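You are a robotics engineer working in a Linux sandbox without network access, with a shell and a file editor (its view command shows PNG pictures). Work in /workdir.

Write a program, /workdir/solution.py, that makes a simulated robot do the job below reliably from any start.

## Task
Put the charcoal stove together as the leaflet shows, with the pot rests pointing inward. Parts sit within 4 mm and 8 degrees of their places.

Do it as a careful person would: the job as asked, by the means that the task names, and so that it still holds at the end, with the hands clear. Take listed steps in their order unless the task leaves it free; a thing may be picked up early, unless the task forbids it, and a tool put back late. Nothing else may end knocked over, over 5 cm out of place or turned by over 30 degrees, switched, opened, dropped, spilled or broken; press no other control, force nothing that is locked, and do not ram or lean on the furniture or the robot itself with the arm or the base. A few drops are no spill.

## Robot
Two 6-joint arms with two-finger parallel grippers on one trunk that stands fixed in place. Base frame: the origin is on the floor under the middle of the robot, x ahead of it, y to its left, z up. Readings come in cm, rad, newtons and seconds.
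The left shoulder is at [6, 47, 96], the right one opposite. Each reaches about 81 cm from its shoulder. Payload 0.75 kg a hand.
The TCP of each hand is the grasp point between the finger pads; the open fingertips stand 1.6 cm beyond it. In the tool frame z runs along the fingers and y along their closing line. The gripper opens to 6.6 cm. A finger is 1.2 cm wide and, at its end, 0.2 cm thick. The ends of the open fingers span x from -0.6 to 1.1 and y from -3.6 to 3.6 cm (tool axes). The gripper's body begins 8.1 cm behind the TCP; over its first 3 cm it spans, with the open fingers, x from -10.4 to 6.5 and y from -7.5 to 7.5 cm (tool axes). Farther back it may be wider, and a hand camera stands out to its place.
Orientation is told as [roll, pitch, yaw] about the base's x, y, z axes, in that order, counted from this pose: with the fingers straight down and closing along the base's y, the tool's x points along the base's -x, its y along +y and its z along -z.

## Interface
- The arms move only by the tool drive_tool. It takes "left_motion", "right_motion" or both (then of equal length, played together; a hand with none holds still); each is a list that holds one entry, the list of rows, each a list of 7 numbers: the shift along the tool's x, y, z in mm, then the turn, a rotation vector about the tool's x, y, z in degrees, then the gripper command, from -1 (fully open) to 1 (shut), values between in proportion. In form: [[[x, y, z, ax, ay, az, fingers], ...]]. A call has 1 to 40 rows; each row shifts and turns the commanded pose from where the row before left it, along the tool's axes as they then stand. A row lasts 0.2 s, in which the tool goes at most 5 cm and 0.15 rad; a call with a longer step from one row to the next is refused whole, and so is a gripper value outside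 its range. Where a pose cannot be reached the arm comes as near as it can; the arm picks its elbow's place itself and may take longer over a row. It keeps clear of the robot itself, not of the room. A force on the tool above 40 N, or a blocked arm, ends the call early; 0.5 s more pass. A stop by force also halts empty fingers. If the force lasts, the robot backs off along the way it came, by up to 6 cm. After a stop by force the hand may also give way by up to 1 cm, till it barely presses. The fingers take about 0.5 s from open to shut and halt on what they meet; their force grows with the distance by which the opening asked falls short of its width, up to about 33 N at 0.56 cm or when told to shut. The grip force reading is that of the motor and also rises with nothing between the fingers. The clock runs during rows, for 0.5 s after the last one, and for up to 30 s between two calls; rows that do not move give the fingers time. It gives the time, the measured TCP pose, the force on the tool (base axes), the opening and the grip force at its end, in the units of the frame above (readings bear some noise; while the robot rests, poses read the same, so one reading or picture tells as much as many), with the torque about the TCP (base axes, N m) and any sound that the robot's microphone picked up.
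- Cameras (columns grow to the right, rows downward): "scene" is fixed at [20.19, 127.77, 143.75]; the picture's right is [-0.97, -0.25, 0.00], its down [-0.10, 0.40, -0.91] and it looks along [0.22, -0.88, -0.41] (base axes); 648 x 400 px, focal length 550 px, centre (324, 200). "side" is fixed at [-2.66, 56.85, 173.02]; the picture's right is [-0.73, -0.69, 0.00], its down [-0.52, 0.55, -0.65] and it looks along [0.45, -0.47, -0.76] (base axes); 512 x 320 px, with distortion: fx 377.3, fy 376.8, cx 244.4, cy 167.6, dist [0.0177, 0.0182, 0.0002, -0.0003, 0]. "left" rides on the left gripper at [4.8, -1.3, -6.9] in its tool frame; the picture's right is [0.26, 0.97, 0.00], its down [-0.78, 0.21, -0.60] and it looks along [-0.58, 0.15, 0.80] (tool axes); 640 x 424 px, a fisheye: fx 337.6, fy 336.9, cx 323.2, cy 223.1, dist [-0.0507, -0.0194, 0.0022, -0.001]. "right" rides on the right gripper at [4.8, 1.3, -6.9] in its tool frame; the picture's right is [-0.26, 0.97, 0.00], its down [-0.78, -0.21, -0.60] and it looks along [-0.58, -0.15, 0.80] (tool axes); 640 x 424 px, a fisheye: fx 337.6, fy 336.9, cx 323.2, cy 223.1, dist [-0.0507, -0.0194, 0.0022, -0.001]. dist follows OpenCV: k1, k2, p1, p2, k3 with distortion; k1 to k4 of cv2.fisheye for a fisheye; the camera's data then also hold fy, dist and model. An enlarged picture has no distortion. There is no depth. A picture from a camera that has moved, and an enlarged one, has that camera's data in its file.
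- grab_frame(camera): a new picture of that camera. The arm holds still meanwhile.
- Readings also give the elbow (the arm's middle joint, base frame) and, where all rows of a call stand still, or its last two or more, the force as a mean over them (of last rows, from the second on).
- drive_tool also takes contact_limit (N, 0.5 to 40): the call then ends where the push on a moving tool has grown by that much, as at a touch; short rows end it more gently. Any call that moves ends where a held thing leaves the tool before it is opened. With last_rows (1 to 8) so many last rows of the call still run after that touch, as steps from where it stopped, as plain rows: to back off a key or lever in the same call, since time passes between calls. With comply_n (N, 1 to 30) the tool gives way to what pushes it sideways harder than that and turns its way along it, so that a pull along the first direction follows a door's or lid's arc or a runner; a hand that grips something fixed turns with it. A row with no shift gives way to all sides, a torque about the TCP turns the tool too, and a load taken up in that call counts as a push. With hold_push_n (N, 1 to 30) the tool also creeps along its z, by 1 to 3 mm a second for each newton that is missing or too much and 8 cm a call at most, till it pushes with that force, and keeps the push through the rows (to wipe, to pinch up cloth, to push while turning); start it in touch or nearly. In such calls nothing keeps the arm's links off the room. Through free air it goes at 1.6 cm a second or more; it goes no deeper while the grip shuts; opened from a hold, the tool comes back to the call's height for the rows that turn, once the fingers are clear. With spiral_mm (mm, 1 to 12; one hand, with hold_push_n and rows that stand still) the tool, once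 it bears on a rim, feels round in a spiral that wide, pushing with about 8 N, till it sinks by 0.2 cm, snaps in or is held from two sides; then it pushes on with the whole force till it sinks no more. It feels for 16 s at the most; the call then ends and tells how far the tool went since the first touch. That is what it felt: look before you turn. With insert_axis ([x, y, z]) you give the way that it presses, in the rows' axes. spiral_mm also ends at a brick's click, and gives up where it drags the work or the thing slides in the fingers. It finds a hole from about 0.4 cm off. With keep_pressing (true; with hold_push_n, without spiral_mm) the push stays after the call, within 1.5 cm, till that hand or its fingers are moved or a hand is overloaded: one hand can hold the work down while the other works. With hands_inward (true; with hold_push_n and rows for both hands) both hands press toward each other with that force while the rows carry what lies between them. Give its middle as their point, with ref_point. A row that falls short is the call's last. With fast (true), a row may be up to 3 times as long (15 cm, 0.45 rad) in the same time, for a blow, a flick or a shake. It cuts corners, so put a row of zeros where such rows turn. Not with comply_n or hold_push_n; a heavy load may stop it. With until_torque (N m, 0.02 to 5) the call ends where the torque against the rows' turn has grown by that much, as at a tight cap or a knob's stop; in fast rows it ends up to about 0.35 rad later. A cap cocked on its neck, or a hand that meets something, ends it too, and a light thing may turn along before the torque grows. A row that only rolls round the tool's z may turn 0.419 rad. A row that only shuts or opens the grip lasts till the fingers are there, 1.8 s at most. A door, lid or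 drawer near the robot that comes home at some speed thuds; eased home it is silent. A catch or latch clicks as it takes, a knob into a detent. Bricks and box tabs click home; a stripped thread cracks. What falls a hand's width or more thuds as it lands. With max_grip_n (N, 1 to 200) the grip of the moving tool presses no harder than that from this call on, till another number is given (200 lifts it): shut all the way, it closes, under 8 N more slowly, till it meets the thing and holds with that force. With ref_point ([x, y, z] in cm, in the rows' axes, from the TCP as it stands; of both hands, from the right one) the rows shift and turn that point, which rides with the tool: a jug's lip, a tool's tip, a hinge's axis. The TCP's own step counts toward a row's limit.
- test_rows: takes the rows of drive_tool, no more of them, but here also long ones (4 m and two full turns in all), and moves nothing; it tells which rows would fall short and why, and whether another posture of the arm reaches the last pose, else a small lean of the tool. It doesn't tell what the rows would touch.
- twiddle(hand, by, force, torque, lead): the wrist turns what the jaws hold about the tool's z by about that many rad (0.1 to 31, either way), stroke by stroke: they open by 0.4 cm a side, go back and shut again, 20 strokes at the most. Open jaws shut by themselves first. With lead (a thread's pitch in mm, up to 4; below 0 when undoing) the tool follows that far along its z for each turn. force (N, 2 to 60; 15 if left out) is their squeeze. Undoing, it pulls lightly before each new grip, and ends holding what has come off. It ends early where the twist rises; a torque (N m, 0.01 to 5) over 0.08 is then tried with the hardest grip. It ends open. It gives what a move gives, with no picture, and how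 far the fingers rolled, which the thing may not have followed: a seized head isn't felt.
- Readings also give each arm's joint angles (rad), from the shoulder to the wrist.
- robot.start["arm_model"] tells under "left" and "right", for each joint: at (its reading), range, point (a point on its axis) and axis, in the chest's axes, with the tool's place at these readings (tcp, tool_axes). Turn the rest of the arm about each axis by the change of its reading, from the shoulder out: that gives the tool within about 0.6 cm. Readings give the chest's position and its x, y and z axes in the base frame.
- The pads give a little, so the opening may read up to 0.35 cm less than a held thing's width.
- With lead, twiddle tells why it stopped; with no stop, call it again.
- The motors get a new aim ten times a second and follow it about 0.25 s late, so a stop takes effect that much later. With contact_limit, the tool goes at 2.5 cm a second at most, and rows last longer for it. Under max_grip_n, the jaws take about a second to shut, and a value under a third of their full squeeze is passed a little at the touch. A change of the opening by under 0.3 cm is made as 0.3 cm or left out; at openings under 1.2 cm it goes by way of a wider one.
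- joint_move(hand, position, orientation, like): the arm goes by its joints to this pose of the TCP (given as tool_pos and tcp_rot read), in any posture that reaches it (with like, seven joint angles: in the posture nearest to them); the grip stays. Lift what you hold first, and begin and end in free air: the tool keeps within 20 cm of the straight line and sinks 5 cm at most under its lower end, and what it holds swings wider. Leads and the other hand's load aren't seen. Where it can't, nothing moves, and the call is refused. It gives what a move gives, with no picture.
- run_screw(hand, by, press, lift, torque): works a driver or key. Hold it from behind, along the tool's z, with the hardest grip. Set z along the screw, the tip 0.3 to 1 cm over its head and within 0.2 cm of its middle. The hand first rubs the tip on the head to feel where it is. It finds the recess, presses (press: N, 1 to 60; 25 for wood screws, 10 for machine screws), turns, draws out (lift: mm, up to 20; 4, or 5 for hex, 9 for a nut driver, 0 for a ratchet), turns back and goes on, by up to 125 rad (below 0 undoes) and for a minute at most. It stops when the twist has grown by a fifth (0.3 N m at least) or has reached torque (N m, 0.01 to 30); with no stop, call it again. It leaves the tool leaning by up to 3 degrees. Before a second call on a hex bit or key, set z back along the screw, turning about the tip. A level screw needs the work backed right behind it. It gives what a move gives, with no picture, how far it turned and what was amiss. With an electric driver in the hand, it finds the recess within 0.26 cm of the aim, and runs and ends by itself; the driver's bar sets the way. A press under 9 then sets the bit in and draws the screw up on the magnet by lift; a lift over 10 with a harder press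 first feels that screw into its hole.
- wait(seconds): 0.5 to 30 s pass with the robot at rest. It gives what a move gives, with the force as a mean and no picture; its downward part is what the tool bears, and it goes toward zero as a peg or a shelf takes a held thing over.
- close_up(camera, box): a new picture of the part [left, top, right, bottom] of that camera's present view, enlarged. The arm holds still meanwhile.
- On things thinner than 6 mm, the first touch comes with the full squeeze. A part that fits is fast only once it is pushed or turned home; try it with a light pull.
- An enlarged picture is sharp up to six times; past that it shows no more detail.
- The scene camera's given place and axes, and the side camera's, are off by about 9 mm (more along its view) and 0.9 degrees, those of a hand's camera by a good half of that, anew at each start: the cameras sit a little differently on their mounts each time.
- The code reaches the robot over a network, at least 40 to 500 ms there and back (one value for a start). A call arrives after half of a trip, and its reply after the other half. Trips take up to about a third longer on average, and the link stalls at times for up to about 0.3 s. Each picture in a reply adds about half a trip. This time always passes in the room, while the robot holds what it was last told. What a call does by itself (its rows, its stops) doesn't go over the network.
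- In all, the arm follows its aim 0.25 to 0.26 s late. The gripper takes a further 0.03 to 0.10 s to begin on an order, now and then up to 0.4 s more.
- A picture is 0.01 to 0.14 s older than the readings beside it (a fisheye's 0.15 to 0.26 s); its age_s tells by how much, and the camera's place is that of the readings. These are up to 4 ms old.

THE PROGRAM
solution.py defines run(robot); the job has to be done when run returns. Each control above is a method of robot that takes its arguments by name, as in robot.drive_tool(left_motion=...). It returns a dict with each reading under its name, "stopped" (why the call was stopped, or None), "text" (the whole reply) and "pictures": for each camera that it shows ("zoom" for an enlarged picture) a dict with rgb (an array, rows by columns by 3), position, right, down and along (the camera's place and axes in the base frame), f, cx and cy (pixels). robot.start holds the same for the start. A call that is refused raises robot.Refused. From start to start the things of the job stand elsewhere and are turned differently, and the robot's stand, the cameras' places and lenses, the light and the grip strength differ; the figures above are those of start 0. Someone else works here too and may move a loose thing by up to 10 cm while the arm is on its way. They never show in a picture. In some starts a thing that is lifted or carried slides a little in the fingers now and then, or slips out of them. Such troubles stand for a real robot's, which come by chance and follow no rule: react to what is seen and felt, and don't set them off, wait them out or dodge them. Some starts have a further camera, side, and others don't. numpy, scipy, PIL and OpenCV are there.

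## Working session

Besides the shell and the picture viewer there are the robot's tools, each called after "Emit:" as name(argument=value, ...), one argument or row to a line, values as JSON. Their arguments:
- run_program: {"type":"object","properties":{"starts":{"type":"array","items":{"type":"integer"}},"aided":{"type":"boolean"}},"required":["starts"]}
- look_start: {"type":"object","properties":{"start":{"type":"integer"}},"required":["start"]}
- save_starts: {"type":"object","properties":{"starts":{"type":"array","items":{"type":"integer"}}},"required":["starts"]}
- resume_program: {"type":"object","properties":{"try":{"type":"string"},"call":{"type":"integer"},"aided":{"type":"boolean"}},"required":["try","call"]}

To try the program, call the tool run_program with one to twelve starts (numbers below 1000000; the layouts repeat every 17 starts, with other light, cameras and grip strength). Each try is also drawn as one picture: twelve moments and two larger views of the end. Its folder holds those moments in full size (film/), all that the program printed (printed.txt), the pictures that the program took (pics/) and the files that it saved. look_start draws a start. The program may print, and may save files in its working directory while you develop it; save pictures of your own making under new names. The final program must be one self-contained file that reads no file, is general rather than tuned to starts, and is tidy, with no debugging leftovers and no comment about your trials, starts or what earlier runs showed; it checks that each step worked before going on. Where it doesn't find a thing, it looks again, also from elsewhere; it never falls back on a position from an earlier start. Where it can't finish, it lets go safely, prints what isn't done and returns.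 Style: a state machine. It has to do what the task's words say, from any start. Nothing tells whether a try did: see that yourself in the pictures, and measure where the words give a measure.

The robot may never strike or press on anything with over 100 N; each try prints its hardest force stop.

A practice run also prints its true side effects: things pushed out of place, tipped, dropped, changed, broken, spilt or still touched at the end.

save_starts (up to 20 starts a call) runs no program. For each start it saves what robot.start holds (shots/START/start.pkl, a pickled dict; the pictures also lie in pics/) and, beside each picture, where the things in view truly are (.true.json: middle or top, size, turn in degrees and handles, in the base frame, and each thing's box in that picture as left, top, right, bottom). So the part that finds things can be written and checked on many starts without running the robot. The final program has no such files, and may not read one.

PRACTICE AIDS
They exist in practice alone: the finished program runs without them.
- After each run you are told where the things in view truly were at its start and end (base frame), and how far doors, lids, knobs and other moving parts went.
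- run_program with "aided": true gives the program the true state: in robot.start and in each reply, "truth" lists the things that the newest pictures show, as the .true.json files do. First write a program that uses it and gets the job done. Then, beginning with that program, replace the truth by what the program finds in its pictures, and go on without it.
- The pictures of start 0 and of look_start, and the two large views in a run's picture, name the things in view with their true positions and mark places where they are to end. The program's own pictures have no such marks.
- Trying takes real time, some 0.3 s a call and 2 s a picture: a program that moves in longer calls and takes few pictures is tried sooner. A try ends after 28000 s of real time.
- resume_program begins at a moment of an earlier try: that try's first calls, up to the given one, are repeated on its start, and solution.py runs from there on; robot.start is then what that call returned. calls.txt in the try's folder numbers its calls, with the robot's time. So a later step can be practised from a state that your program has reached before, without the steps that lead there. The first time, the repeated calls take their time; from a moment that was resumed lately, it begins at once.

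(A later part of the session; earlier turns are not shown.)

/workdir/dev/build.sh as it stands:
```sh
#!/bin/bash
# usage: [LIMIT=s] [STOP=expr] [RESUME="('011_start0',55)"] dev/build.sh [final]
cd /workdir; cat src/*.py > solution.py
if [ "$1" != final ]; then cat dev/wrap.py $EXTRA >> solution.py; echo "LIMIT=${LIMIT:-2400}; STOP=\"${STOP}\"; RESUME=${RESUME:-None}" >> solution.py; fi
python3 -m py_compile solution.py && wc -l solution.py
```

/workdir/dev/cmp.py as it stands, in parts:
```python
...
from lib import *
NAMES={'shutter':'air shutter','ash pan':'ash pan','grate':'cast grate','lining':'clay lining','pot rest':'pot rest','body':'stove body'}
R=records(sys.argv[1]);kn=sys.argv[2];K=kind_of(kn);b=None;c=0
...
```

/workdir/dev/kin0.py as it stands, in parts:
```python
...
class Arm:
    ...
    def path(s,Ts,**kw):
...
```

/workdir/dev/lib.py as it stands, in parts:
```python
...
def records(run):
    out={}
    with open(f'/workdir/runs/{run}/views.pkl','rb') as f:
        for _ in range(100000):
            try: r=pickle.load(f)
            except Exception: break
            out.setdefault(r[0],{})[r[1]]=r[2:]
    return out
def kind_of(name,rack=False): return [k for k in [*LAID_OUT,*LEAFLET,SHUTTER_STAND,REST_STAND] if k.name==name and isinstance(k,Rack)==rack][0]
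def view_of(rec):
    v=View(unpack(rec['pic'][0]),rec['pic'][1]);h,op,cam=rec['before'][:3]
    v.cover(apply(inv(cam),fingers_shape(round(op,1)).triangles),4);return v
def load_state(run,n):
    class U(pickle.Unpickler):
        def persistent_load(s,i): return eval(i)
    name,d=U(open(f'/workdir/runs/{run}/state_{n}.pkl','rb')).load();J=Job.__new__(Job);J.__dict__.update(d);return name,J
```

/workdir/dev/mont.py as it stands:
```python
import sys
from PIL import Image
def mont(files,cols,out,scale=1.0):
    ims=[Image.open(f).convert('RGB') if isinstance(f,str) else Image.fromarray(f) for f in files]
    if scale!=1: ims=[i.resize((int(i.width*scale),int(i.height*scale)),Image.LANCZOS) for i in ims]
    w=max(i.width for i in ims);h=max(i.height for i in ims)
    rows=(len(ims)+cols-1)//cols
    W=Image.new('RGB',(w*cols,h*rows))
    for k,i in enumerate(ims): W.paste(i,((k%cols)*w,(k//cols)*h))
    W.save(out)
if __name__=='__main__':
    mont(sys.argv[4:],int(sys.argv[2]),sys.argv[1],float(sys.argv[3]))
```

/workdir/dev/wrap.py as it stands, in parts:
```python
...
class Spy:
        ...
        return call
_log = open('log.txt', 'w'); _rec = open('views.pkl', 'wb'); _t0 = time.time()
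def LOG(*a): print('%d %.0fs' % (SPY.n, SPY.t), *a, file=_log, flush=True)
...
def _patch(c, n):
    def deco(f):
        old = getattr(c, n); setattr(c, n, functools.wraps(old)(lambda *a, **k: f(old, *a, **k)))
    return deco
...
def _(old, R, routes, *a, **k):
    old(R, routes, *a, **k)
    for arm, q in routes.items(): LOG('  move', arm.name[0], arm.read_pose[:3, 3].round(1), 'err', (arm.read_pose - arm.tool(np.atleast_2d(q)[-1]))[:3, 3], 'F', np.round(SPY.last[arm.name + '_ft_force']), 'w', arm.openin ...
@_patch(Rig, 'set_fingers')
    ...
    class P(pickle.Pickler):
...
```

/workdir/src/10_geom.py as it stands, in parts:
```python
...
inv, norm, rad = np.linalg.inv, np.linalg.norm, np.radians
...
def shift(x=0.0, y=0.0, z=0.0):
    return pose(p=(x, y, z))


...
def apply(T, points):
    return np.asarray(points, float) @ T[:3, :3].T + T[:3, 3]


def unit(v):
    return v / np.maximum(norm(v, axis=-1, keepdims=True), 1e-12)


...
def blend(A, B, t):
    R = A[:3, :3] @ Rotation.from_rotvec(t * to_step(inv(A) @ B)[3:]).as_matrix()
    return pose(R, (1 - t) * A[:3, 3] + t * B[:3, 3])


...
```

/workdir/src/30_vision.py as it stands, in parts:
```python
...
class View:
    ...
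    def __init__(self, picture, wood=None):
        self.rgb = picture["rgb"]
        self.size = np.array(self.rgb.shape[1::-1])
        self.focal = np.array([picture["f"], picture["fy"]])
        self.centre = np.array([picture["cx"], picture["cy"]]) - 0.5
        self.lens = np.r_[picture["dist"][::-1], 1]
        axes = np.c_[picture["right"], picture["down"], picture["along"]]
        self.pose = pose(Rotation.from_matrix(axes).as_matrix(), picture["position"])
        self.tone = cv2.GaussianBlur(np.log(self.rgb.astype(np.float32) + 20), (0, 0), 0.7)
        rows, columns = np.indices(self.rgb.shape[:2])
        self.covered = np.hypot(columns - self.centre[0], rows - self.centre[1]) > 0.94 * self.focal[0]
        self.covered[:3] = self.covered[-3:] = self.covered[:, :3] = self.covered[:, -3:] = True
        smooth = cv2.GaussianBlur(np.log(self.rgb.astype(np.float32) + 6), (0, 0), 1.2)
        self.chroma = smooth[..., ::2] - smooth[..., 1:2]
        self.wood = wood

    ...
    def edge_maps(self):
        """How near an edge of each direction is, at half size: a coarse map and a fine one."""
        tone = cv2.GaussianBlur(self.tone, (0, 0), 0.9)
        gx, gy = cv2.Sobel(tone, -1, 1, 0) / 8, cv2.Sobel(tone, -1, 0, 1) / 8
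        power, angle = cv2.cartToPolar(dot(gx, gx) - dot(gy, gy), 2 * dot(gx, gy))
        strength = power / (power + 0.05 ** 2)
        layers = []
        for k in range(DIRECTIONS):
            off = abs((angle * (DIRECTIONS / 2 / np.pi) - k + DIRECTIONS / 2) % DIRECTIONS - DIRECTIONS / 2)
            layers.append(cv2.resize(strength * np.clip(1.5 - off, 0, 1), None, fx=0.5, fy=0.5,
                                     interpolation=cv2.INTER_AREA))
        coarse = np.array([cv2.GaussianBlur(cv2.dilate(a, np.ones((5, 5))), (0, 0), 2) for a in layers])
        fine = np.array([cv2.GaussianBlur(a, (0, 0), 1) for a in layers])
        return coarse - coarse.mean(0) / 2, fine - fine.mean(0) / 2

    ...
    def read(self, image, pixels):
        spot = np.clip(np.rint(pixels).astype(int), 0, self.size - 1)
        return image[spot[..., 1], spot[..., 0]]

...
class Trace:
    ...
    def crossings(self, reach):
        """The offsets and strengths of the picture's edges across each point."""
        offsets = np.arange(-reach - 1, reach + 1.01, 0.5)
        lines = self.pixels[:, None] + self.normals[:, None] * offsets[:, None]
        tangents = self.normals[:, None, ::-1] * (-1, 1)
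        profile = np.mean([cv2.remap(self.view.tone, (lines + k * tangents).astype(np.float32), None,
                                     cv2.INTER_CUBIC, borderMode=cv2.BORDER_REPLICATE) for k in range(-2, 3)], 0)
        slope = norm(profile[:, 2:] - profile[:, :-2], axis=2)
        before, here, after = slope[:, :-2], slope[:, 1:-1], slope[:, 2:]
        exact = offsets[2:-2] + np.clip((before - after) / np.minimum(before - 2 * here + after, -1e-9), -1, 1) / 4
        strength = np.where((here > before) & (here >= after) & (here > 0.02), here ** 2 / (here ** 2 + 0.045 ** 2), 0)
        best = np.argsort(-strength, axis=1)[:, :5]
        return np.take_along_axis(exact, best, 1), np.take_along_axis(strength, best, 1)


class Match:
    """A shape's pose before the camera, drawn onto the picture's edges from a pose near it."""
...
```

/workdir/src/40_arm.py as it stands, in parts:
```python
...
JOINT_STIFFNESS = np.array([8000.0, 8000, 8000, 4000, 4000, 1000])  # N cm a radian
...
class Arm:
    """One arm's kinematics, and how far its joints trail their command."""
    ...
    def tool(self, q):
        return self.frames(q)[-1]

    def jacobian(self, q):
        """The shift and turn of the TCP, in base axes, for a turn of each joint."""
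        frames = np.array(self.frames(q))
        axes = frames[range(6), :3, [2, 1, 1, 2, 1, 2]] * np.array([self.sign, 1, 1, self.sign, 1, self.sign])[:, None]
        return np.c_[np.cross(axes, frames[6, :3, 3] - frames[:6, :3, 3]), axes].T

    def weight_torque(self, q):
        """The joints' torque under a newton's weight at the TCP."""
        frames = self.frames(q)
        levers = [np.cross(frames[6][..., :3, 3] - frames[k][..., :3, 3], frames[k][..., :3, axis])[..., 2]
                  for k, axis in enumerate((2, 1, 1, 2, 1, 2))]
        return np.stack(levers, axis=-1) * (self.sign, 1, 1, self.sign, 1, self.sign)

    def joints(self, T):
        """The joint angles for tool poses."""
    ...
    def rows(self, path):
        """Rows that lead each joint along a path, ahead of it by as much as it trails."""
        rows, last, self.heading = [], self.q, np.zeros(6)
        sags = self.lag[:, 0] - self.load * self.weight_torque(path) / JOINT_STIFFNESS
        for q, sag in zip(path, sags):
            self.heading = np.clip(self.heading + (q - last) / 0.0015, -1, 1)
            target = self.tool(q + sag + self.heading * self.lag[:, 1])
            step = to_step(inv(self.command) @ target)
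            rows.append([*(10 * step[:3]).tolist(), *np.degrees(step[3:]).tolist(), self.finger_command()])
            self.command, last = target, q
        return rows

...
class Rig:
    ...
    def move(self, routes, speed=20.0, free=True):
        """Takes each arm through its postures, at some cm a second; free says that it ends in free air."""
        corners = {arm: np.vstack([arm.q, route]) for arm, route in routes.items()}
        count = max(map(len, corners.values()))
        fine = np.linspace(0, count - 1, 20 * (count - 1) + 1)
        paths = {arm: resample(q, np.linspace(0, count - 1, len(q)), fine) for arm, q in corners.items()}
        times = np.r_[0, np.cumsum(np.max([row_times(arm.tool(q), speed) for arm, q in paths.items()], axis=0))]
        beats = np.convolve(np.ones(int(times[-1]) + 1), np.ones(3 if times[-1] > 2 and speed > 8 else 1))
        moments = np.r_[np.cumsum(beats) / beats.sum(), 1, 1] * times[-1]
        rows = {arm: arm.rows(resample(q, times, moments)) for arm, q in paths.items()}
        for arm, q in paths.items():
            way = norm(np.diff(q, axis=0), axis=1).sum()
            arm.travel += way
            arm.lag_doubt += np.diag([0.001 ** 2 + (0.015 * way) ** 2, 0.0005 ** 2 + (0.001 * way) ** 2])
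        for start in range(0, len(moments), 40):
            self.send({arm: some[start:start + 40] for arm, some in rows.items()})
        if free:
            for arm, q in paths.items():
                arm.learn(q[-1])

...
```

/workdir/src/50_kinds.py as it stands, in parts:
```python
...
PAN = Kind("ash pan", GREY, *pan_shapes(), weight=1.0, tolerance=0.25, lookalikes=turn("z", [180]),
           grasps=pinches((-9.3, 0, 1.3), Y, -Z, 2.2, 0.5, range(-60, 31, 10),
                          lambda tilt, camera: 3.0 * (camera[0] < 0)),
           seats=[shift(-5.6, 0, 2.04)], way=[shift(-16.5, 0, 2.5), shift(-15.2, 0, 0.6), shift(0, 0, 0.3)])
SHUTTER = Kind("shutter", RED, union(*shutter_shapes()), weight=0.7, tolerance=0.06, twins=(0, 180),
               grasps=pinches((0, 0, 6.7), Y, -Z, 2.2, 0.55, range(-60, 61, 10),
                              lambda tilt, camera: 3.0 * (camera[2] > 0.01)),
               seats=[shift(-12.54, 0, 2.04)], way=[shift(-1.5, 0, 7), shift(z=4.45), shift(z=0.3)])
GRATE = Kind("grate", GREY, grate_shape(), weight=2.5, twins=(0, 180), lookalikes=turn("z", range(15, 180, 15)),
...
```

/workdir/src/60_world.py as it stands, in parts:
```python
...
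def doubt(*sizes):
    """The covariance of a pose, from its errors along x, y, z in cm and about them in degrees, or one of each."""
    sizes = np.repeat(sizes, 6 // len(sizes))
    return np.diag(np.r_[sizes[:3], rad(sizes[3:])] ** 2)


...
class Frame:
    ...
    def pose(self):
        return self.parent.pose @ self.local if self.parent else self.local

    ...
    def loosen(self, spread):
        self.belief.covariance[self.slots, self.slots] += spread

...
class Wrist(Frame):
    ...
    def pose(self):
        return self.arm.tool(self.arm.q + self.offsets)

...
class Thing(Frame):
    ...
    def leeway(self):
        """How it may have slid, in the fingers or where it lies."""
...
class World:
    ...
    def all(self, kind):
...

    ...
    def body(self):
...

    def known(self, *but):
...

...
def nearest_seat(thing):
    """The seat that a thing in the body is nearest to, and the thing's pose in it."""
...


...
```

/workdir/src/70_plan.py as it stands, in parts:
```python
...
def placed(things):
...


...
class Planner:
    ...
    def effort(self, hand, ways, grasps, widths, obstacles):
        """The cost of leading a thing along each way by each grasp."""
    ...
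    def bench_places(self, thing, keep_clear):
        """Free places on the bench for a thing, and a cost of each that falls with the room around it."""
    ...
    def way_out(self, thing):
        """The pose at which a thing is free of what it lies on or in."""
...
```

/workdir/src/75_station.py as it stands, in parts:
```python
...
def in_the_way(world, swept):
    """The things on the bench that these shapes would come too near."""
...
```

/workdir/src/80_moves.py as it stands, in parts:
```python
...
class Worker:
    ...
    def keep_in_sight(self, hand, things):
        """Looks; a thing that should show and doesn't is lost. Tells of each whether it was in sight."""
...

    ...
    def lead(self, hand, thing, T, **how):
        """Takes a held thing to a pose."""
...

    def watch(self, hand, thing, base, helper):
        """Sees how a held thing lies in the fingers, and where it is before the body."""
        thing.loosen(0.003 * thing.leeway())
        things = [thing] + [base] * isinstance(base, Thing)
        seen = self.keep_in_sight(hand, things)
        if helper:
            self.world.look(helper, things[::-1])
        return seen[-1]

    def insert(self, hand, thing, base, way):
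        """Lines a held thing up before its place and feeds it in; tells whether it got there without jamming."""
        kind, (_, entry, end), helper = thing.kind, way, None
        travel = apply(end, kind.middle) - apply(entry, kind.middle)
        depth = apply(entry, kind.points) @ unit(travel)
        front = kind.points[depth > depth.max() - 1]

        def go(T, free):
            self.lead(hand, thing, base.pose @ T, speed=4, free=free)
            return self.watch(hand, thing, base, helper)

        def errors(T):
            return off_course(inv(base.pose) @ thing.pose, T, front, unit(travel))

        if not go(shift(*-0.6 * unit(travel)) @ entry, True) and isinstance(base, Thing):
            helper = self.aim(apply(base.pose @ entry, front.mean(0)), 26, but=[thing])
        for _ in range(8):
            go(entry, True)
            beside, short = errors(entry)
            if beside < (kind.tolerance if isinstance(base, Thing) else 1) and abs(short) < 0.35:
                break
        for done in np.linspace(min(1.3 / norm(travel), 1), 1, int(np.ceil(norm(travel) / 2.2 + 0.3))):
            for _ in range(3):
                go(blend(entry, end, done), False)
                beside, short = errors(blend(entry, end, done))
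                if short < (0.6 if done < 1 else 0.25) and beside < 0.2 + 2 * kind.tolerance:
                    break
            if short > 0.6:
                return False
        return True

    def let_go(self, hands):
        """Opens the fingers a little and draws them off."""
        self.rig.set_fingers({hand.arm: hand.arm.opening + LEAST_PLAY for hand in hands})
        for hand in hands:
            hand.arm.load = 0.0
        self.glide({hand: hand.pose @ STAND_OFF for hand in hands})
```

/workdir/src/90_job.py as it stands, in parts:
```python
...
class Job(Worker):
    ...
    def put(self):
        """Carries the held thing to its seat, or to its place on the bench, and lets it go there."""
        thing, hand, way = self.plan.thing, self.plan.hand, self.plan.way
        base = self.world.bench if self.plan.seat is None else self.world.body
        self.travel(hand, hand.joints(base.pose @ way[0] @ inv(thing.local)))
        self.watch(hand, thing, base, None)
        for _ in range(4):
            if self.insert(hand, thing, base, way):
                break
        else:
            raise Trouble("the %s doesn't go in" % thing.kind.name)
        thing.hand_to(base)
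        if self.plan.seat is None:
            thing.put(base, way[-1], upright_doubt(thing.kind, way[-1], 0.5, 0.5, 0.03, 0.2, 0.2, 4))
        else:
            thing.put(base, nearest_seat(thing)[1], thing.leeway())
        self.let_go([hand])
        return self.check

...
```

View /workdir/pics/a.png

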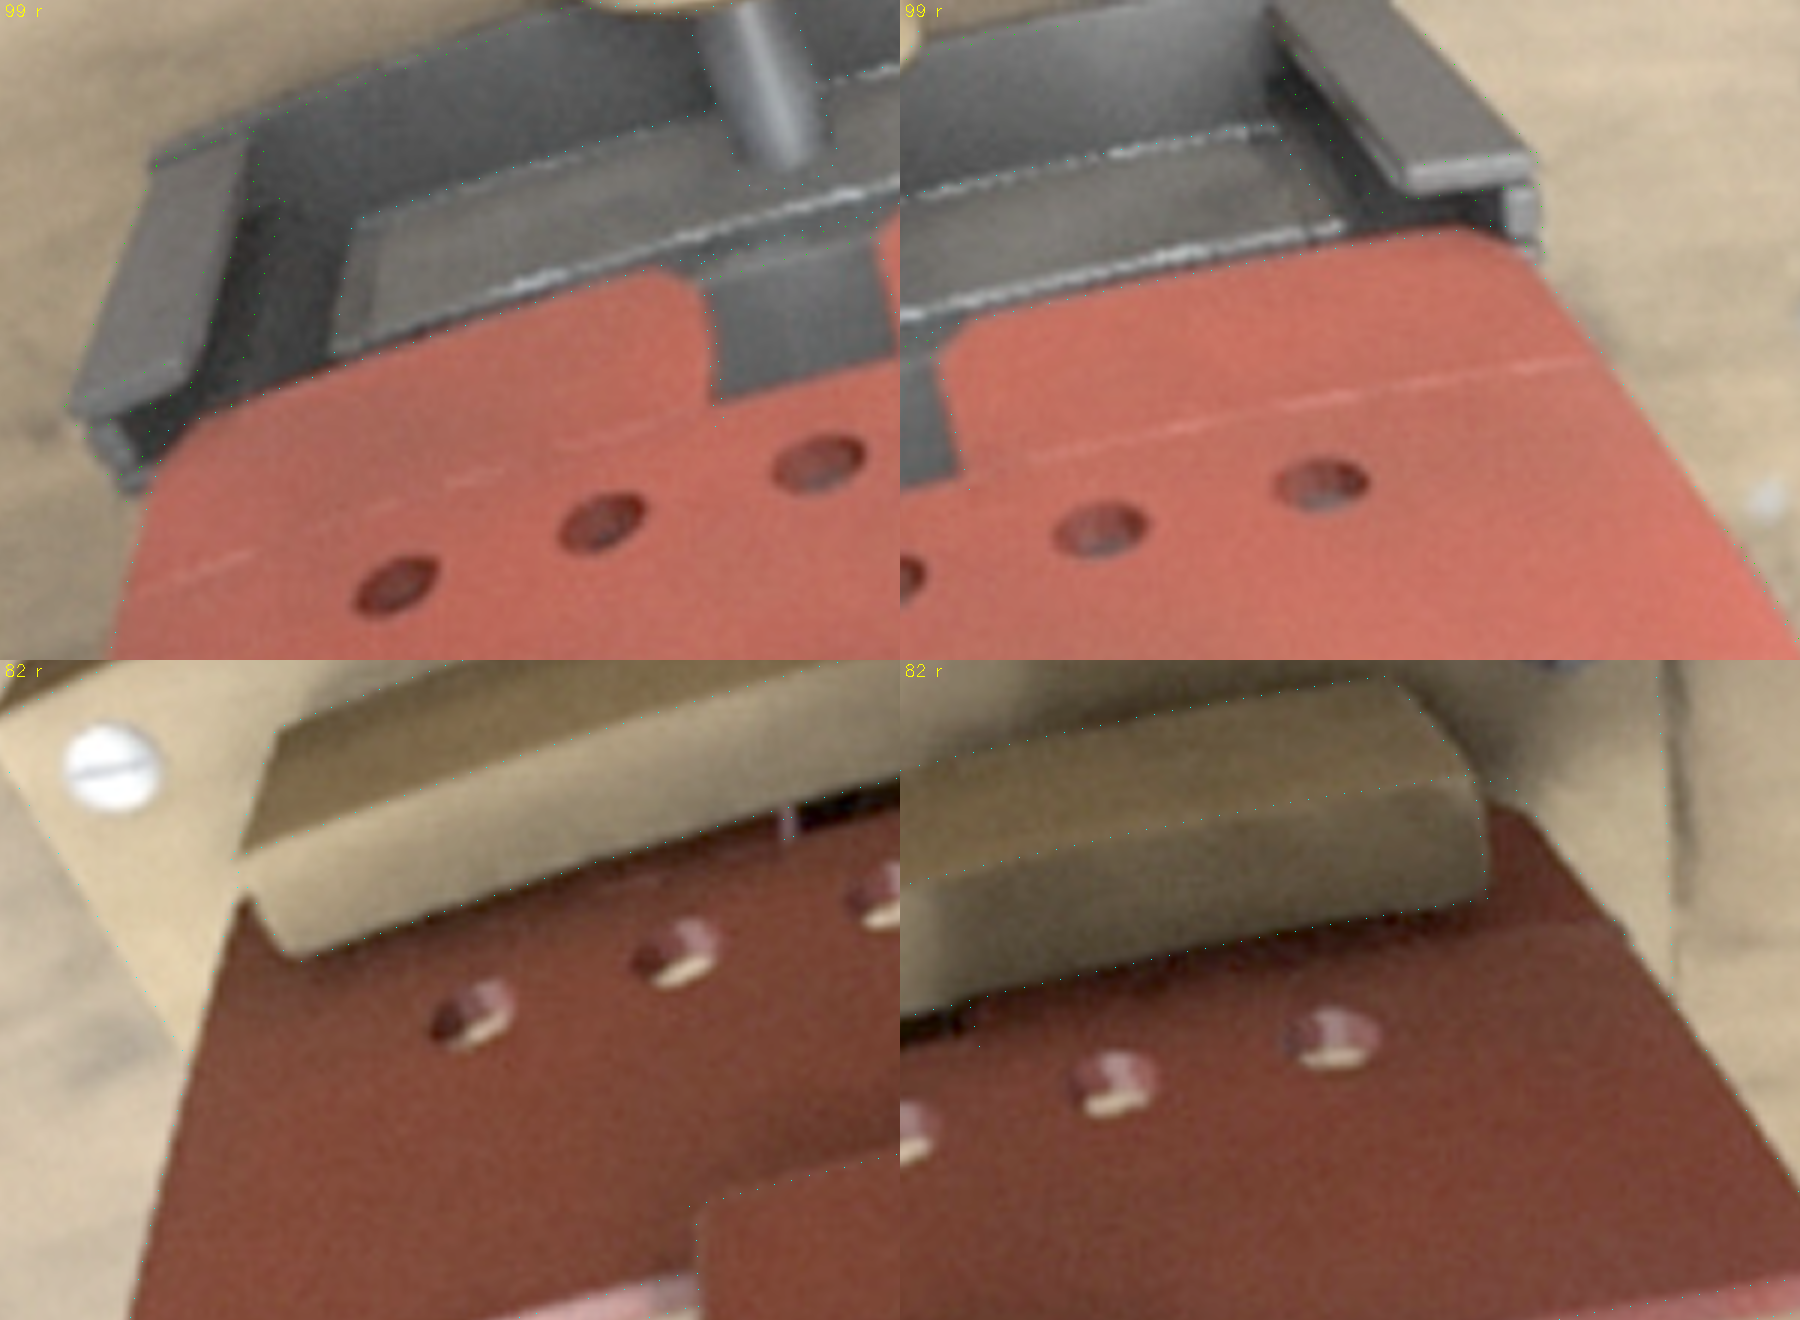

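```bash
cd /workdir; python3 - <<'E'
p='src/30_vision.py';s=open(p).read()
s=s.replace('self.tone = cv2.GaussianBlur(np.log(self.rgb.astype(np.float32) + 20), (0, 0), 0.7)','self.tone = cv2.GaussianBlur(self.rgb.astype(np.float32) + 20, (0, 0), 0.7)')
s=s.replace('tone = cv2.GaussianBlur(self.tone, (0, 0), 0.9)','tone = cv2.GaussianBlur(np.log(self.tone), (0, 0), 0.9)')
s=s.replace('''        slope = norm(profile[:, 2:] - profile[:, :-2], axis=2)
''','''        change = profile[:, 2:] - profile[:, :-2]
        slope, contrast = norm(change, axis=2), norm(change / np.maximum(profile[:, 1:-1], 20), axis=2)[:, 1:-1]
''')
s=s.replace('''        strength = np.where((here > before) & (here >= after) & (here > 0.02), here ** 2 / (here ** 2 + 0.045 ** 2), 0)
''','''        strength = (here > before) * (here >= after) * (contrast > 0.02) * contrast ** 2 / (contrast ** 2 + 0.045 ** 2)
''')
open(p,'w').write(s)
E
cd dev; cat > v4.py <<'E'
from lib import *
R=records('012_start4');src=open('/workdir/src/30_vision.py').read()
for name,f in (('log','np.log(np.maximum(profile,1))'),('1','profile'),('2.2','(np.maximum(profile-20,0)/30)**2.2')):
    exec(src.replace('slope, contrast = norm(change, axis=2),',f'P_={f};slope, contrast = norm(P_[:,2:]-P_[:,:-2], axis=2),'))
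    E=[];S=[]
    for n in (91,93,95,97,105,107,109,111,113,115,117,125,127):
        v=view_of(R[n]);th={k:T for k,r,T in R[n]['after'][4]};M={}
        for k,o in (('body','shutter'),('shutter','body')):
            M[k]=Match(v,kind_of(k).shape,th[k],th[k],doubt(.5,3),np.r_[apply(th[o],kind_of(o).shape.triangles),apply(th['ash pan'],PAN.shape.triangles)])
        t=[t for t in R[n]['pic'][2] if t['name']=='air shutter'][0]
        E.append(apply(inv(M['body'].pose)@M['shutter'].pose,SHUTTER.middle)-(np.array(t['centre'])-(54,0,74)));S.append([m.score for m in M.values()])
    print(name,np.mean(E,0),np.std(E,0),np.mean(S,0).round(3).tolist())
E
timeout 200 python3 v4.py
```

```text
log [-0.17 -0.01  0.08] [0.04 0.03 0.02] [0.746, 0.793]
1 [-0.16 -0.01  0.07] [0.04 0.03 0.02] [0.729, 0.791]
2.2 [-0.15 -0.02  0.03] [0.04 0.03 0.03] [0.689, 0.757]
```

```bash
cd /workdir; python3 - <<'E'
p='src/40_arm.py';s=open(p).read()
s=s.replace('''        rows, last, self.heading = [], self.q, np.zeros(6)
        sags = self.lag[:, 0] - self.load * self.weight_torque(path) / JOINT_STIFFNESS
        for q, sag in zip(path, sags):
            self.heading = np.clip(self.heading + (q - last) / 0.0015, -1, 1)
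            target = self.tool(q + sag + self.heading * self.lag[:, 1])
''','''        rows, self.heading = [], np.zeros(6)
        sags = self.lag[:, 0] - self.load * self.weight_torque(path) / JOINT_STIFFNESS
        for q, ahead, sag in zip(path, np.r_[path[1:], path[-1:]], sags):
            self.heading = np.clip(self.heading + (ahead - q) / 0.0015, -1, 1)
            target = self.tool(q + sag + self.heading * self.lag[:, 1])
''').replace('self.command, last = target, q','self.command = target')
s=s.replace('moments = np.r_[np.cumsum(beats) / beats.sum(), 1, 1] * times[-1]','moments = np.r_[0, np.cumsum(beats) / beats.sum(), 1] * times[-1]')
open(p,'w').write(s)
p='src/80_moves.py';s=open(p).read()
a=s.index('        if not go(shift(*-0.6');b=s.index('    def let_go')
s=s[:a]+'''        go(shift(*-0.6 * unit(travel)) @ entry, True)
        for _ in range(8):
            beside, short = go(entry, True)
            if beside < (kind.tolerance if isinstance(base, Thing) else 1) and abs(short) < 0.3:
                break
        for done in np.linspace(min(1.0 / norm(travel), 1), 1, int(np.ceil(norm(travel) / 2.2 + 0.3))):
            for _ in range(3):
                beside, short = go(blend(entry, end, done), False)
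                if short > 0.4 or short < 0.2 and beside < 0.2 + 2 * kind.tolerance:
                    break
            if short > 0.4:
                return False
        return True

'''+s[b:]
s=s.replace('''            return self.watch(hand, thing, base, helper)

        def errors(T):
''','''            self.watch(hand, thing, base)
''').replace('kind, (_, entry, end), helper = thing.kind, way, None','kind, (entry, end) = thing.kind, way[-2:]')
a=s.index('    def watch(');b=s.index('    def insert')
s=s[:a]+'''    def watch(self, hand, thing, base):
        """Sees how a held thing lies in the fingers, and where it is before the body."""
        thing.loosen(0.003 * thing.leeway())
        self.keep_in_sight(hand, [thing] + [base] * isinstance(base, Thing))

'''+s[b:]
open(p,'w').write(s)
p='src/90_job.py';s=open(p).read()
s=s.replace('self.watch(hand, thing, base, None)','self.watch(hand, thing, base)')
open(p,'w').write(s)
p='src/50_kinds.py';s=open(p).read()
s=s.replace('''range(-60, 31, 10),
                          lambda tilt, camera: 3.0 * (camera[0] < 0))''','''range(-60, 31, 10),
                          lambda tilt, camera: 3.0 * (camera[0] > 0))''').replace('shift(-12.54, 0, 2.04)','shift(-12.64, 0, 2.04)')
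open(p,'w').write(s)
p='dev/wrap.py';s=open(p).read()
s=s.replace('''    old(R, routes, *a, **k)
    for arm, q in routes.items(): LOG(''','''    pre = {arm: (arm.q.copy(), arm.lag.copy()) for arm in routes}; old(R, routes, *a, **k)
    for arm, q in routes.items(): pickle.dump((SPY.n, arm.name, *pre[arm], np.atleast_2d(q)[-1], arm.joints(arm.command), arm.q, arm.heading, arm.load, a, SPY.last[arm.name + '_ft_force'], SPY.last[arm.name + '_ft_torque']), _mov); _mov.flush()
    for arm, q in routes.items(): LOG(''').replace("_t0 = time.time()","_mov = open('moves.pkl', 'wb'); _t0 = time.time()").replace(", 'w', arm.opening, 'q', arm.q.round(1))",")")
open(p,'w').write(s)
E
cat > dev/x_lenient.py <<'E'
def seat_of(thing): return nearest_seat(thing)[0]
@_patch(Worker, 'insert')
def _(old, J, h, x, base, way):
    r = old(J, h, x, base, way)
    if r and x.kind is PAN:
        for d in (.2, .4, .6, .8):
            J.lead(h, x, base.pose @ shift(d) @ way[-1], speed=4, free=False); J.watch(h, x, base)
            LOG('PUSH', d, [(t['centre'], t['tilt']) for t in SPY.truth if t['name'] in ('ash pan', 'stove body')])
    return r
E
EXTRA=dev/x_lenient.py LIMIT=1800 dev/build.sh
```

```text
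1894 solution.py
```

Emit:
run_program(
  starts=[1,4,9,13],
  aided=true,
)

```text
start 1: the program ran to its end; ended at 295 s after 213 calls; force stops 1, the hardest at 40 N; side effects: st body is still touched; picture: runs/013_start1/film.png
truly, at the start (base frame, cm): ash pan middle [34.6, -10.7, 75.2], turned 177.0 degrees; air shutter middle [37.0, -35.0, 78.9], turned -90.0 degrees; cast grate middle [32.5, 16.6, 75.2], turned -100.0 degrees; clay lining middle [51.5, 22.4, 77.8], turned -96.0 degrees; clay lining middle [55.3, 42.3, 77.8], turned -18.0 degrees; clay lining middle [36.7, 50.2, 77.8], turned -50.0 degrees; pot rest middle [53.4, -24.0, 78.5], turned 0.0 degrees; pot rest middle [53.4, -30.0, 78.5], turned 0.0 degrees; pot rest middle [53.4, -36.0, 78.5], turned 0.0 degrees; stove body middle [53.5, 0.0, 81.3], turned -90.0 degrees
truly, at the end (base frame, cm): ash pan middle [41.8, -7.9, 78.1], turned -93.0 degrees; air shutter middle [36.3, -7.5, 79.7], turned 87.0 degrees; cast grate middle [32.5, 16.6, 75.2], turned -100.0 degrees; clay lining middle [51.5, 22.4, 77.8], turned -96.0 degrees; clay lining middle [55.3, 42.3, 77.8], turned -18.0 degrees; clay lining middle [36.7, 50.2, 77.8], turned -50.0 degrees; pot rest middle [53.4, -24.0, 78.5], turned 0.0 degrees; pot rest middle [53.4, -30.0, 78.5], turned 0.0 degrees; pot rest middle [53.4, -36.0, 78.5], turned 0.0 degrees; stove body middle [47.9, -7.5, 83.1], turned -93.0 degrees; stove leaflet middle [80.2, -29.5, 87.3], turned -91.0 degrees
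Trouble: row 1 steps farther than a row can; nothing moved
Traceback (most recent call last):
  File "solution.py", line 1827, in <lambda>
    old = getattr(c, n); setattr(c, n, functools.wraps(old)(lambda *a, **k: f(old, *a, **k)))
                                                                            ~^^^^^^^^^^^^^^
  File "solution.py", line 1851, in _
    pre = {arm: (arm.q.copy(), arm.lag.copy()) for arm in routes}; old(R, routes, *a, **k)
                                                                   ~~~^^^^^^^^^^^^^^^^^^^^
  File "solution.py", line 678, in move
    self.send({arm: some[start:start + 40] for arm, some in rows.items()})
    ~~~~~~~~~^^^^^^^^^^^^^^^^^^^^^^^^^^^^^^^^^^^^^^^^^^^^^^^^^^^^^^^^^^^^^
  File "solution.py", line 648, in send
    raise Trouble(fault)
<run_path>.Trouble: stopped in row 10 (right hand): the force on the tool passed its limit at 40 N (the readings are from after the stop); the commanded pose is now the measured one

start 4: the program ran to its end; ended at 315 s after 193 calls; force stops 0; side effects: st body is still touched; picture: runs/013_start4/film.png
truly, at the start (base frame, cm): ash pan middle [38.6, -22.0, 75.2], turned -105.0 degrees; air shutter middle [37.0, -35.0, 78.9], turned -90.0 degrees; cast grate middle [35.0, 22.4, 75.2], turned 177.0 degrees; clay lining middle [60.6, 22.7, 77.8], turned -67.0 degrees; clay lining middle [55.0, 39.2, 77.8], turned 134.0 degrees; clay lining middle [35.0, 39.8, 77.8], turned -20.0 degrees; pot rest middle [53.4, -24.0, 78.5], turned 0.0 degrees; pot rest middle [53.4, -30.0, 78.5], turned 0.0 degrees; pot rest middle [53.4, -36.0, 78.5], turned 0.0 degrees; stove body middle [53.5, 0.0, 81.3], turned -90.0 degrees
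truly, at the end (base frame, cm): ash pan middle [44.6, -2.3, 78.9], turned -91.0 degrees; air shutter middle [39.8, -1.8, 81.5], turned 88.0 degrees; cast grate middle [35.0, 22.4, 75.2], turned 177.0 degrees; clay lining middle [60.6, 22.7, 77.8], turned -67.0 degrees; clay lining middle [55.0, 39.2, 77.8], turned 134.0 degrees; clay lining middle [35.0, 39.8, 77.8], turned -20.0 degrees; pot rest middle [53.4, -24.0, 78.5], turned 0.0 degrees; pot rest middle [53.4, -30.0, 78.5], turned 0.0 degrees; pot rest middle [53.4, -36.0, 78.5], turned 0.0 degrees; stove body middle [51.6, -1.9, 82.6], turned -92.0 degrees; stove leaflet middle [80.9, -29.1, 87.3], turned -88.0 degrees
Trouble: row 1 steps farther than a row can; nothing moved
Traceback (most recent call last):
  File "solution.py", line 1827, in <lambda>
    old = getattr(c, n); setattr(c, n, functools.wraps(old)(lambda *a, **k: f(old, *a, **k)))
                                                                            ~^^^^^^^^^^^^^^
  File "solution.py", line 1851, in _
    pre = {arm: (arm.q.copy(), arm.lag.copy()) for arm in routes}; old(R, routes, *a, **k)
                                                                   ~~~^^^^^^^^^^^^^^^^^^^^
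  File "solution.py", line 678, in move
    self.send({arm: some[start:start + 40] for arm, some in rows.items()})
    ~~~~~~~~~^^^^^^^^^^^^^^^^^^^^^^^^^^^^^^^^^^^^^^^^^^^^^^^^^^^^^^^^^^^^^
  File "solution.py", line 648, in send
    raise Trouble(fault)
<run_path>.Trouble: stopped in row 9 (right hand): the arm was blocked; the commanded pose is now the measured one

start 9: the program ran to its end; ended at 94 s after 34 calls; force stops 0; side effects: none; picture: runs/013_start9/film.png
truly, at the start (base frame, cm): ash pan middle [32.2, -14.2, 75.2], turned 178.0 degrees; air shutter middle [37.0, -35.0, 78.9], turned -90.0 degrees; cast grate middle [33.7, 22.1, 75.2], turned -81.0 degrees; clay lining middle [59.7, 24.5, 77.8], turned 103.0 degrees; clay lining middle [62.4, 38.6, 77.8], turned -96.0 degrees; clay lining middle [36.4, 46.2, 77.8], turned 158.0 degrees; pot rest middle [53.4, -24.0, 78.5], turned 0.0 degrees; pot rest middle [53.4, -30.0, 78.5], turned 0.0 degrees; pot rest middle [53.4, -36.0, 78.5], turned 0.0 degrees; stove body middle [53.5, 0.0, 81.3], turned -90.0 degrees
truly, at the end (base frame, cm): ash pan middle [32.2, -14.2, 75.2], turned 178.0 degrees; air shutter middle [37.0, -35.0, 78.9], turned -90.0 degrees; cast grate middle [33.7, 22.1, 75.2], turned -81.0 degrees; clay lining middle [59.7, 24.5, 77.8], turned 103.0 degrees; clay lining middle [62.4, 38.6, 77.8], turned -96.0 degrees; clay lining middle [36.4, 46.2, 77.8], turned 158.0 degrees; pot rest middle [53.4, -24.0, 78.5], turned 0.0 degrees; pot rest middle [53.4, -30.0, 78.5], turned 0.0 degrees; pot rest middle [53.4, -36.0, 78.5], turned 0.0 degrees
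Not fitted: ash pan, shutter, grate, lining, lining, lining, pot rest, pot rest, pot rest

start 13: the program ran to its end; ended at 155 s after 102 calls; force stops 0; side effects: st pan is still touched; picture: runs/013_start13/film.png
truly, at the start (base frame, cm): ash pan middle [35.7, -23.2, 75.2], turned -81.0 degrees; air shutter middle [37.0, -35.0, 78.9], turned -90.0 degrees; cast grate middle [39.3, 25.4, 75.2], turned -99.0 degrees; clay lining middle [56.7, 26.3, 77.8], turned 97.0 degrees; clay lining middle [51.0, 42.5, 77.8], turned 142.0 degrees; clay lining middle [31.2, 43.2, 77.8], turned 27.0 degrees; pot rest middle [53.4, -24.0, 78.5], turned 0.0 degrees; pot rest middle [53.4, -30.0, 78.5], turned 0.0 degrees; pot rest middle [53.4, -36.0, 78.5], turned 0.0 degrees; stove body middle [53.5, 0.0, 81.3], turned -90.0 degrees
truly, at the end (base frame, cm): ash pan middle [42.5, 0.1, 77.5], turned -90.0 degrees; air shutter middle [37.0, -35.0, 78.9], turned -90.0 degrees; cast grate middle [39.3, 25.4, 75.2], turned -99.0 degrees; clay lining middle [56.7, 26.3, 77.8], turned 97.0 degrees; clay lining middle [51.0, 42.5, 77.8], turned 142.0 degrees; clay lining middle [31.2, 43.2, 77.8], turned 27.0 degrees; pot rest middle [53.4, -24.0, 78.5], turned 0.0 degrees; pot rest middle [53.4, -30.0, 78.5], turned 0.0 degrees; pot rest middle [53.4, -36.0, 78.5], turned 0.0 degrees; stove body middle [53.5, 0.0, 81.3], turned -90.0 degrees
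Trouble: the ash pan doesn't go in
Traceback (most recent call last):
  File "solution.py", line 1796, in finish
    self.go_home(hand)
    ~~~~~~~~~~~~^^^^^^
  File "solution.py", line 1495, in go_home
    self.travel(hand, self.home(hand))
    ~~~~~~~~~~~^^^^^^^^^^^^^^^^^^^^^^^
  File "solution.py", line 1498, in travel
    self.rig.move({hand.arm: self.planner.route(hand, within_range(q))})
                             ~~~~~~~~~~~~~~~~~~^^^^^^^^^^^^^^^^^^^^^^^
  File "solution.py", line 1370, in route
    raise Trouble("no free way for the %s hand" % hand.name)
<run_path>.Trouble: no free way for the right hand
```

```bash
cd /workdir/runs; grep -hE "PUSH|CHECK|sound" 013_start{1,4}/log.txt; echo; sed -n '/STATE move_body/,$p' 013_start1/log.txt | sed 's/  */ /g' | grep -A30 "0.0, 0" | cut -c1-140; echo; grep -E "find|False" 013_start9/log.txt| sed 's/  */ /g' | cut -c1-80; tail -4 013_start9/log.txt | cut -c1-250; echo; grep -E "off|ash pan" 013_start13/log.txt | sed 's/  */ /g' | tail -22
```

```text
144 196s PUSH 0.2 [([46.6, 0.1, 77.6], 1), ([53.5, 0.0, 81.3], 0)]
146 198s PUSH 0.4 [([46.6, 0.2, 77.6], 0), ([53.5, 0.0, 81.3], 0)]
148 200s PUSH 0.6 [([46.6, 0.2, 77.6], 2), ([53.5, 0.0, 81.3], 0)]
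150 201s PUSH 0.8 [([46.7, 0.2, 77.6], 2), ([53.6, 0.1, 81.3], 0)]
155 209s CHECK ash pan 0 [0.20 0.16 -0.02|-0.3 3.0 -0.4]
186 256s CHECK shutter 0 [-0.04 0.02 0.07|0.0 -0.1 0.1]
70 130s PUSH 0.2 [([46.6, 0.2, 77.7], 4), ([53.5, 0.0, 81.3], 0)]
72 133s PUSH 0.4 [([46.6, 0.2, 77.7], 4), ([53.5, 0.0, 81.3], 0)]
74 135s PUSH 0.6 [([46.7, 0.3, 77.7], 4), ([53.6, 0.0, 81.3], 0)]
76 138s PUSH 0.8 [([46.9, 0.3, 77.7], 4), ([53.8, 0.1, 81.3], 0)]
81 147s CHECK ash pan 0 [0.20 -0.01 0.19|-0.5 -3.1 0.6]
170 270s CHECK shutter 0 [-0.12 0.06 0.00|0.1 0.3 -0.1]

210 291s fingers [('r', 0.0, 0.58, 33.3), ('l', 0.0, 0.58, 32.8)]
210 291s STATE recover (333 real 33 cpu)
211 294s !! drive_tool time: 293.9 | left_tool_pos: [47.77, 6.34, 85.82] | left_tcp_rot: [-0.347, 0.012, -0.089] | left_ft_force: [-4.2, 0.1
212 295s !! joint_move time: 294.8 | left_tool_pos: [47.78, 6.35, 85.81] | left_tcp_rot: [-0.347, 0.014, -0.089] | left_ft_force: [-3.0, 0.1
212 295s CRASH Traceback (most recent call last):
 File "solution.py", line 1882, in run
 try: JOB.run()
 ~~~~~~~^^
 File "solution.py", line 1663, in run
 self.finish()
 ~~~~~~~~~~~^^
 File "solution.py", line 1796, in finish
 self.go_home(hand)
 ~~~~~~~~~~~~^^^^^^
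 File "solution.py", line 1495, in go_home
 self.travel(hand, self.home(hand))
 ~~~~~~~~~~~^^^^^^^^^^^^^^^^^^^^^^^
 File "solution.py", line 1498, in travel
 self.rig.move({hand.arm: self.planner.route(hand, within_range(q))})
 ~~~~~~~~~~~~~^^^^^^^^^^^^^^^^^^^^^^^^^^^^^^^^^^^^^^^^^^^^^^^^^^^^^^^
 File "solution.py", line 1827, in <lambda>
 old = getattr(c, n); setattr(c, n, functools.wraps(old)(lambda *a, **k: f(old, *a, **k)))
 ~^^^^^^^^^^^^^^
 File "solution.py", line 1851, in _
 pre = {arm: (arm.q.copy(), arm.lag.copy()) for arm in routes}; old(R, routes, *a, **k)
 ~~~^^^^^^^^^^^^^^^^^^^^
 File "solution.py", line 678, in move
 self.send({arm: some[start:start + 40] for arm, some in rows.items()})
 ~~~~~~~~~^^^^^^^^^^^^^^^^^^^^^^^^^^^^^^^^^^^^^^^^^^^^^^^^^^^^^^^^^^^^^
 File "solution.py", line 648, in send
 raise Trouble(fault)

3 4s find r grate 0.44 [33.06 -3.98 1.2 ] 101 0
3 4s find r ash pan 0.76 [32.31 -9.3 1.2 ] -89 0
3 4s find r shutter's stand 0.83 [ 35.1 -33.38 4.3 ] 2 0
3 4s find r pot rests' stand 0.78 [ 52.72 -28.33 3.79] 1 0
5 4s find l lining 0.80 [60.18 23.89 3.81] 101 0
5 4s find l lining 0.77 [63.38 37.82 3.81] -98 0
5 4s find l lining 0.74 [36.72 46.22 3.81] 157 0
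5 4s find l grate 0.77 [33.51 22.08 1.2 ] 8 0
8 16s find l body 0.73 [53.18 -0.94 7.3 ] -1 0
17 39s find r body 0.73 [53. -1.01 7.3 ] -1 0
20 51s find l lining 0.79 [59.82 23.79 3.81] 102 0
22 56s find l lining 0.74 [62.75 37.55 3.81] -98 0
24 60s find l lining 0.82 [36.61 45.77 3.81] 157 0
26 66s find l grate 0.78 [33.68 21.69 1.2 ] 8 0
28 71s find l ash pan 0.65 [ 31.5 -14.64 1.2 ] -92 0
31 82s find r shutter's stand 0.79 [ 36.07 -35.76 4.3 ] 179 0
33 87s find r pot rests' stand 0.66 [ 53.46 -31.02 3.79] -1 0
33 87s WORLD 74.26 body(53.2 -1.0 -1) linin(59.6 23.8 102) linin(62.6 37.5 -98) linin(36.5 45.8 157) grate(33.7 21.7 8) ash p(31.6 -14.9 -92) shutt(35.9 -35.8 179) pot r(54.8 -31.1 -1) shutt(35.9 -35.8 179) pot r(52.1 -37.0 -1) pot r(52.2 -31.0 -1) p
33 87s STATE choose (81 real 16 cpu)
34 93s   move r [ 20.9 -46.4 109.1] err [-0.12 -0.38  0.1 ] F [ 2. -0.  2.]
34 93s END (86 real 17 cpu)

82 131s see r ash pan True [0.65 0.65] [0.00 -0.00 -0.00|-0.0 0.0 0.0] grip[0.22 0.01 -0.24|0.0 1.5 0.2]
82 131s off beside 0.08 short 0.04
84 133s see r ash pan True [0.6 0.6] [0.00 -0.00 -0.01|-0.0 0.1 0.0] grip[0.22 0.00 -0.24|0.0 1.6 0.2]
84 133s off beside 0.07 short 0.04
86 135s see r ash pan True [0.59 0.68] [-0.38 -0.23 -0.49|-1.6 7.9 -2.4] grip[0.37 0.10 -0.82|2.0 9.5 2.3]
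86 135s off beside 1.89 short 0.58
88 139s see r ash pan True [0.58 0.69] [0.29 0.22 0.46|1.2 -7.0 2.1] grip[0.22 0.02 -0.28|0.4 2.5 0.4]
88 139s off beside 1.53 short -0.11
90 141s see r ash pan True [0.69] [0.00 -0.00 -0.01|0.1 0.0 0.0] grip[0.22 0.02 -0.27|0.4 2.5 0.3]
90 141s off beside 0.22 short -0.20
92 143s see r ash pan True [0.67] [0.00 -0.00 -0.01|0.0 0.0 0.0] grip[0.22 0.01 -0.26|0.3 2.5 0.3]
92 143s off beside 0.09 short -0.01
94 145s see r ash pan True [0.65 0.65] [0.00 -0.00 -0.00|-0.0 -0.0 0.0] grip[0.22 0.01 -0.26|0.4 2.5 0.3]
94 145s off beside 0.12 short 0.05
96 147s see r ash pan True [0.6 0.61] [0.00 -0.00 -0.01|-0.0 0.1 0.0] grip[0.22 0.01 -0.25|0.4 2.6 0.3]
96 147s off beside 0.06 short 0.13
98 150s see r ash pan True [0.62 0.68] [-0.00 -0.01 -0.01|0.0 0.0 -0.0] grip[0.22 0.00 -0.25|0.4 2.6 0.3]
98 150s off beside 0.19 short 0.11
100 152s see r ash pan True [0.59 0.66] [-0.00 -0.01 -0.02|0.0 0.1 -0.0] grip[0.22 0.00 -0.25|0.4 2.7 0.4]
100 152s off beside 0.24 short 0.13
102 154s see r ash pan True [0.54 0.67] [-0.35 -0.16 -0.48|-0.9 7.6 -1.8] grip[0.36 0.09 -0.80|1.6 10.3 2.0]
102 154s off beside 1.86 short 0.53
```

```bash
cd /workdir/dev; cat >> lib.py <<'E'
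def moves(run):
    out=[]
    with open(f'/workdir/runs/{run}/moves.pkl','rb') as f:
        for _ in range(100000):
            try: out.append(pickle.load(f))
            except Exception: break
    return out
_st0=pickle.load(open('/workdir/shots/0/start.pkl','rb'));ARMS={n:Arm(n,_st0) for n in('right','left')}
E
cat > a_stiff.py <<'E'
from lib import *
for run in ('013_start1','013_start4','013_start13'):
    M=[m for m in moves(run) if m[1]=='right'];a=ARMS['right']
    L=np.array([m[5]-m[6] for m in M]);T=np.array([a.jacobian(m[6]).T@np.r_[m[10],100*np.array(m[11])] for m in M]);G=np.array([a.weight_torque(m[6]) for m in M])
    print(run,[(int(-c[0]),round(1e3*c[1]/-c[0],1),round(float(np.corrcoef(L[:,j],T[:,j])[0,1]),2)) for j in range(6) for c in [np.polyfit(L[:,j],T[:,j],1).tolist()]])
np.set_printoptions(formatter={'float':lambda x:'%5.1f'%x})
for m in moves('013_start4'):
    if 92<m[0]<140: print(m[0],'want',(m[4]-m[2])*1e3,'err',(m[6]-m[4])*1e3,'lag',(m[5]-m[6])*1e3,int(m[9][1]))
E
timeout 100 python3 a_stiff.py; cat > v5.py <<'E'
from lib import *
n,J=load_state('013_start9',33);W=J.world;P=J.planner;x=W.all(PAN)[0];ob=placed(W.known(x))
for w in (np.array([[P.way_out(x),x.pose]]),(W.body.pose@PAN.seats[0]@PAN.way)[None]): print(P.effort(W.hands[0],w,PAN.grasps,PAN.widths,ob).round(1).reshape(-1,2).T)
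print(len(W.off_bench),len(W.SEARCHED),len(P.bench_places(x,[])[0]),[t.kind.name for t in in_the_way(W,[(PAN,T) for T in w[0]])])
E
timeout 100 python3 v5.py
```

```text
013_start1 [(1283, -0.9, -0.21), (-100, -689.7, 0.01), (9272, 12.7, -0.65), (139, 91.2, -0.05), (3689, 4.2, -0.28), (350, 7.4, -0.27)]
013_start4 [(3447, 3.9, -0.39), (1478, 3.8, -0.17), (10186, 4.7, -0.68), (1715, 4.8, -0.51), (1287, 0.8, -0.11), (870, 5.9, -0.41)]
013_start13 [(-524, 10.7, 0.11), (617, 135.2, -0.09), (14504, 4.7, -0.78), (-1384, -17.0, 0.57), (3938, 11.6, -0.21), (263, 8.1, -0.43)]
[[inf inf inf 2.4 0.  0.  0.  0.  0.4 1.4]
 [inf inf inf 3.1 0.  0.  0.  0.  0.3 1.3]]
[[inf inf inf inf inf inf inf inf inf inf]
 [inf inf inf inf inf inf inf inf inf inf]]
317 3520 400 ['ash pan']Traceback (most recent call last):
  File "/workdir/dev/a_stiff.py", line 8, in <module>
    if 92<m[0]<140: print(m[0],'want',(m[4]-m[2])*1e3,'err',(m[6]-m[4])*1e3,'lag',(m[5]-m[6])*1e3,int(m[9][1]))
                                                                                                      ~~~~^^^
IndexError: tuple index out of range
```

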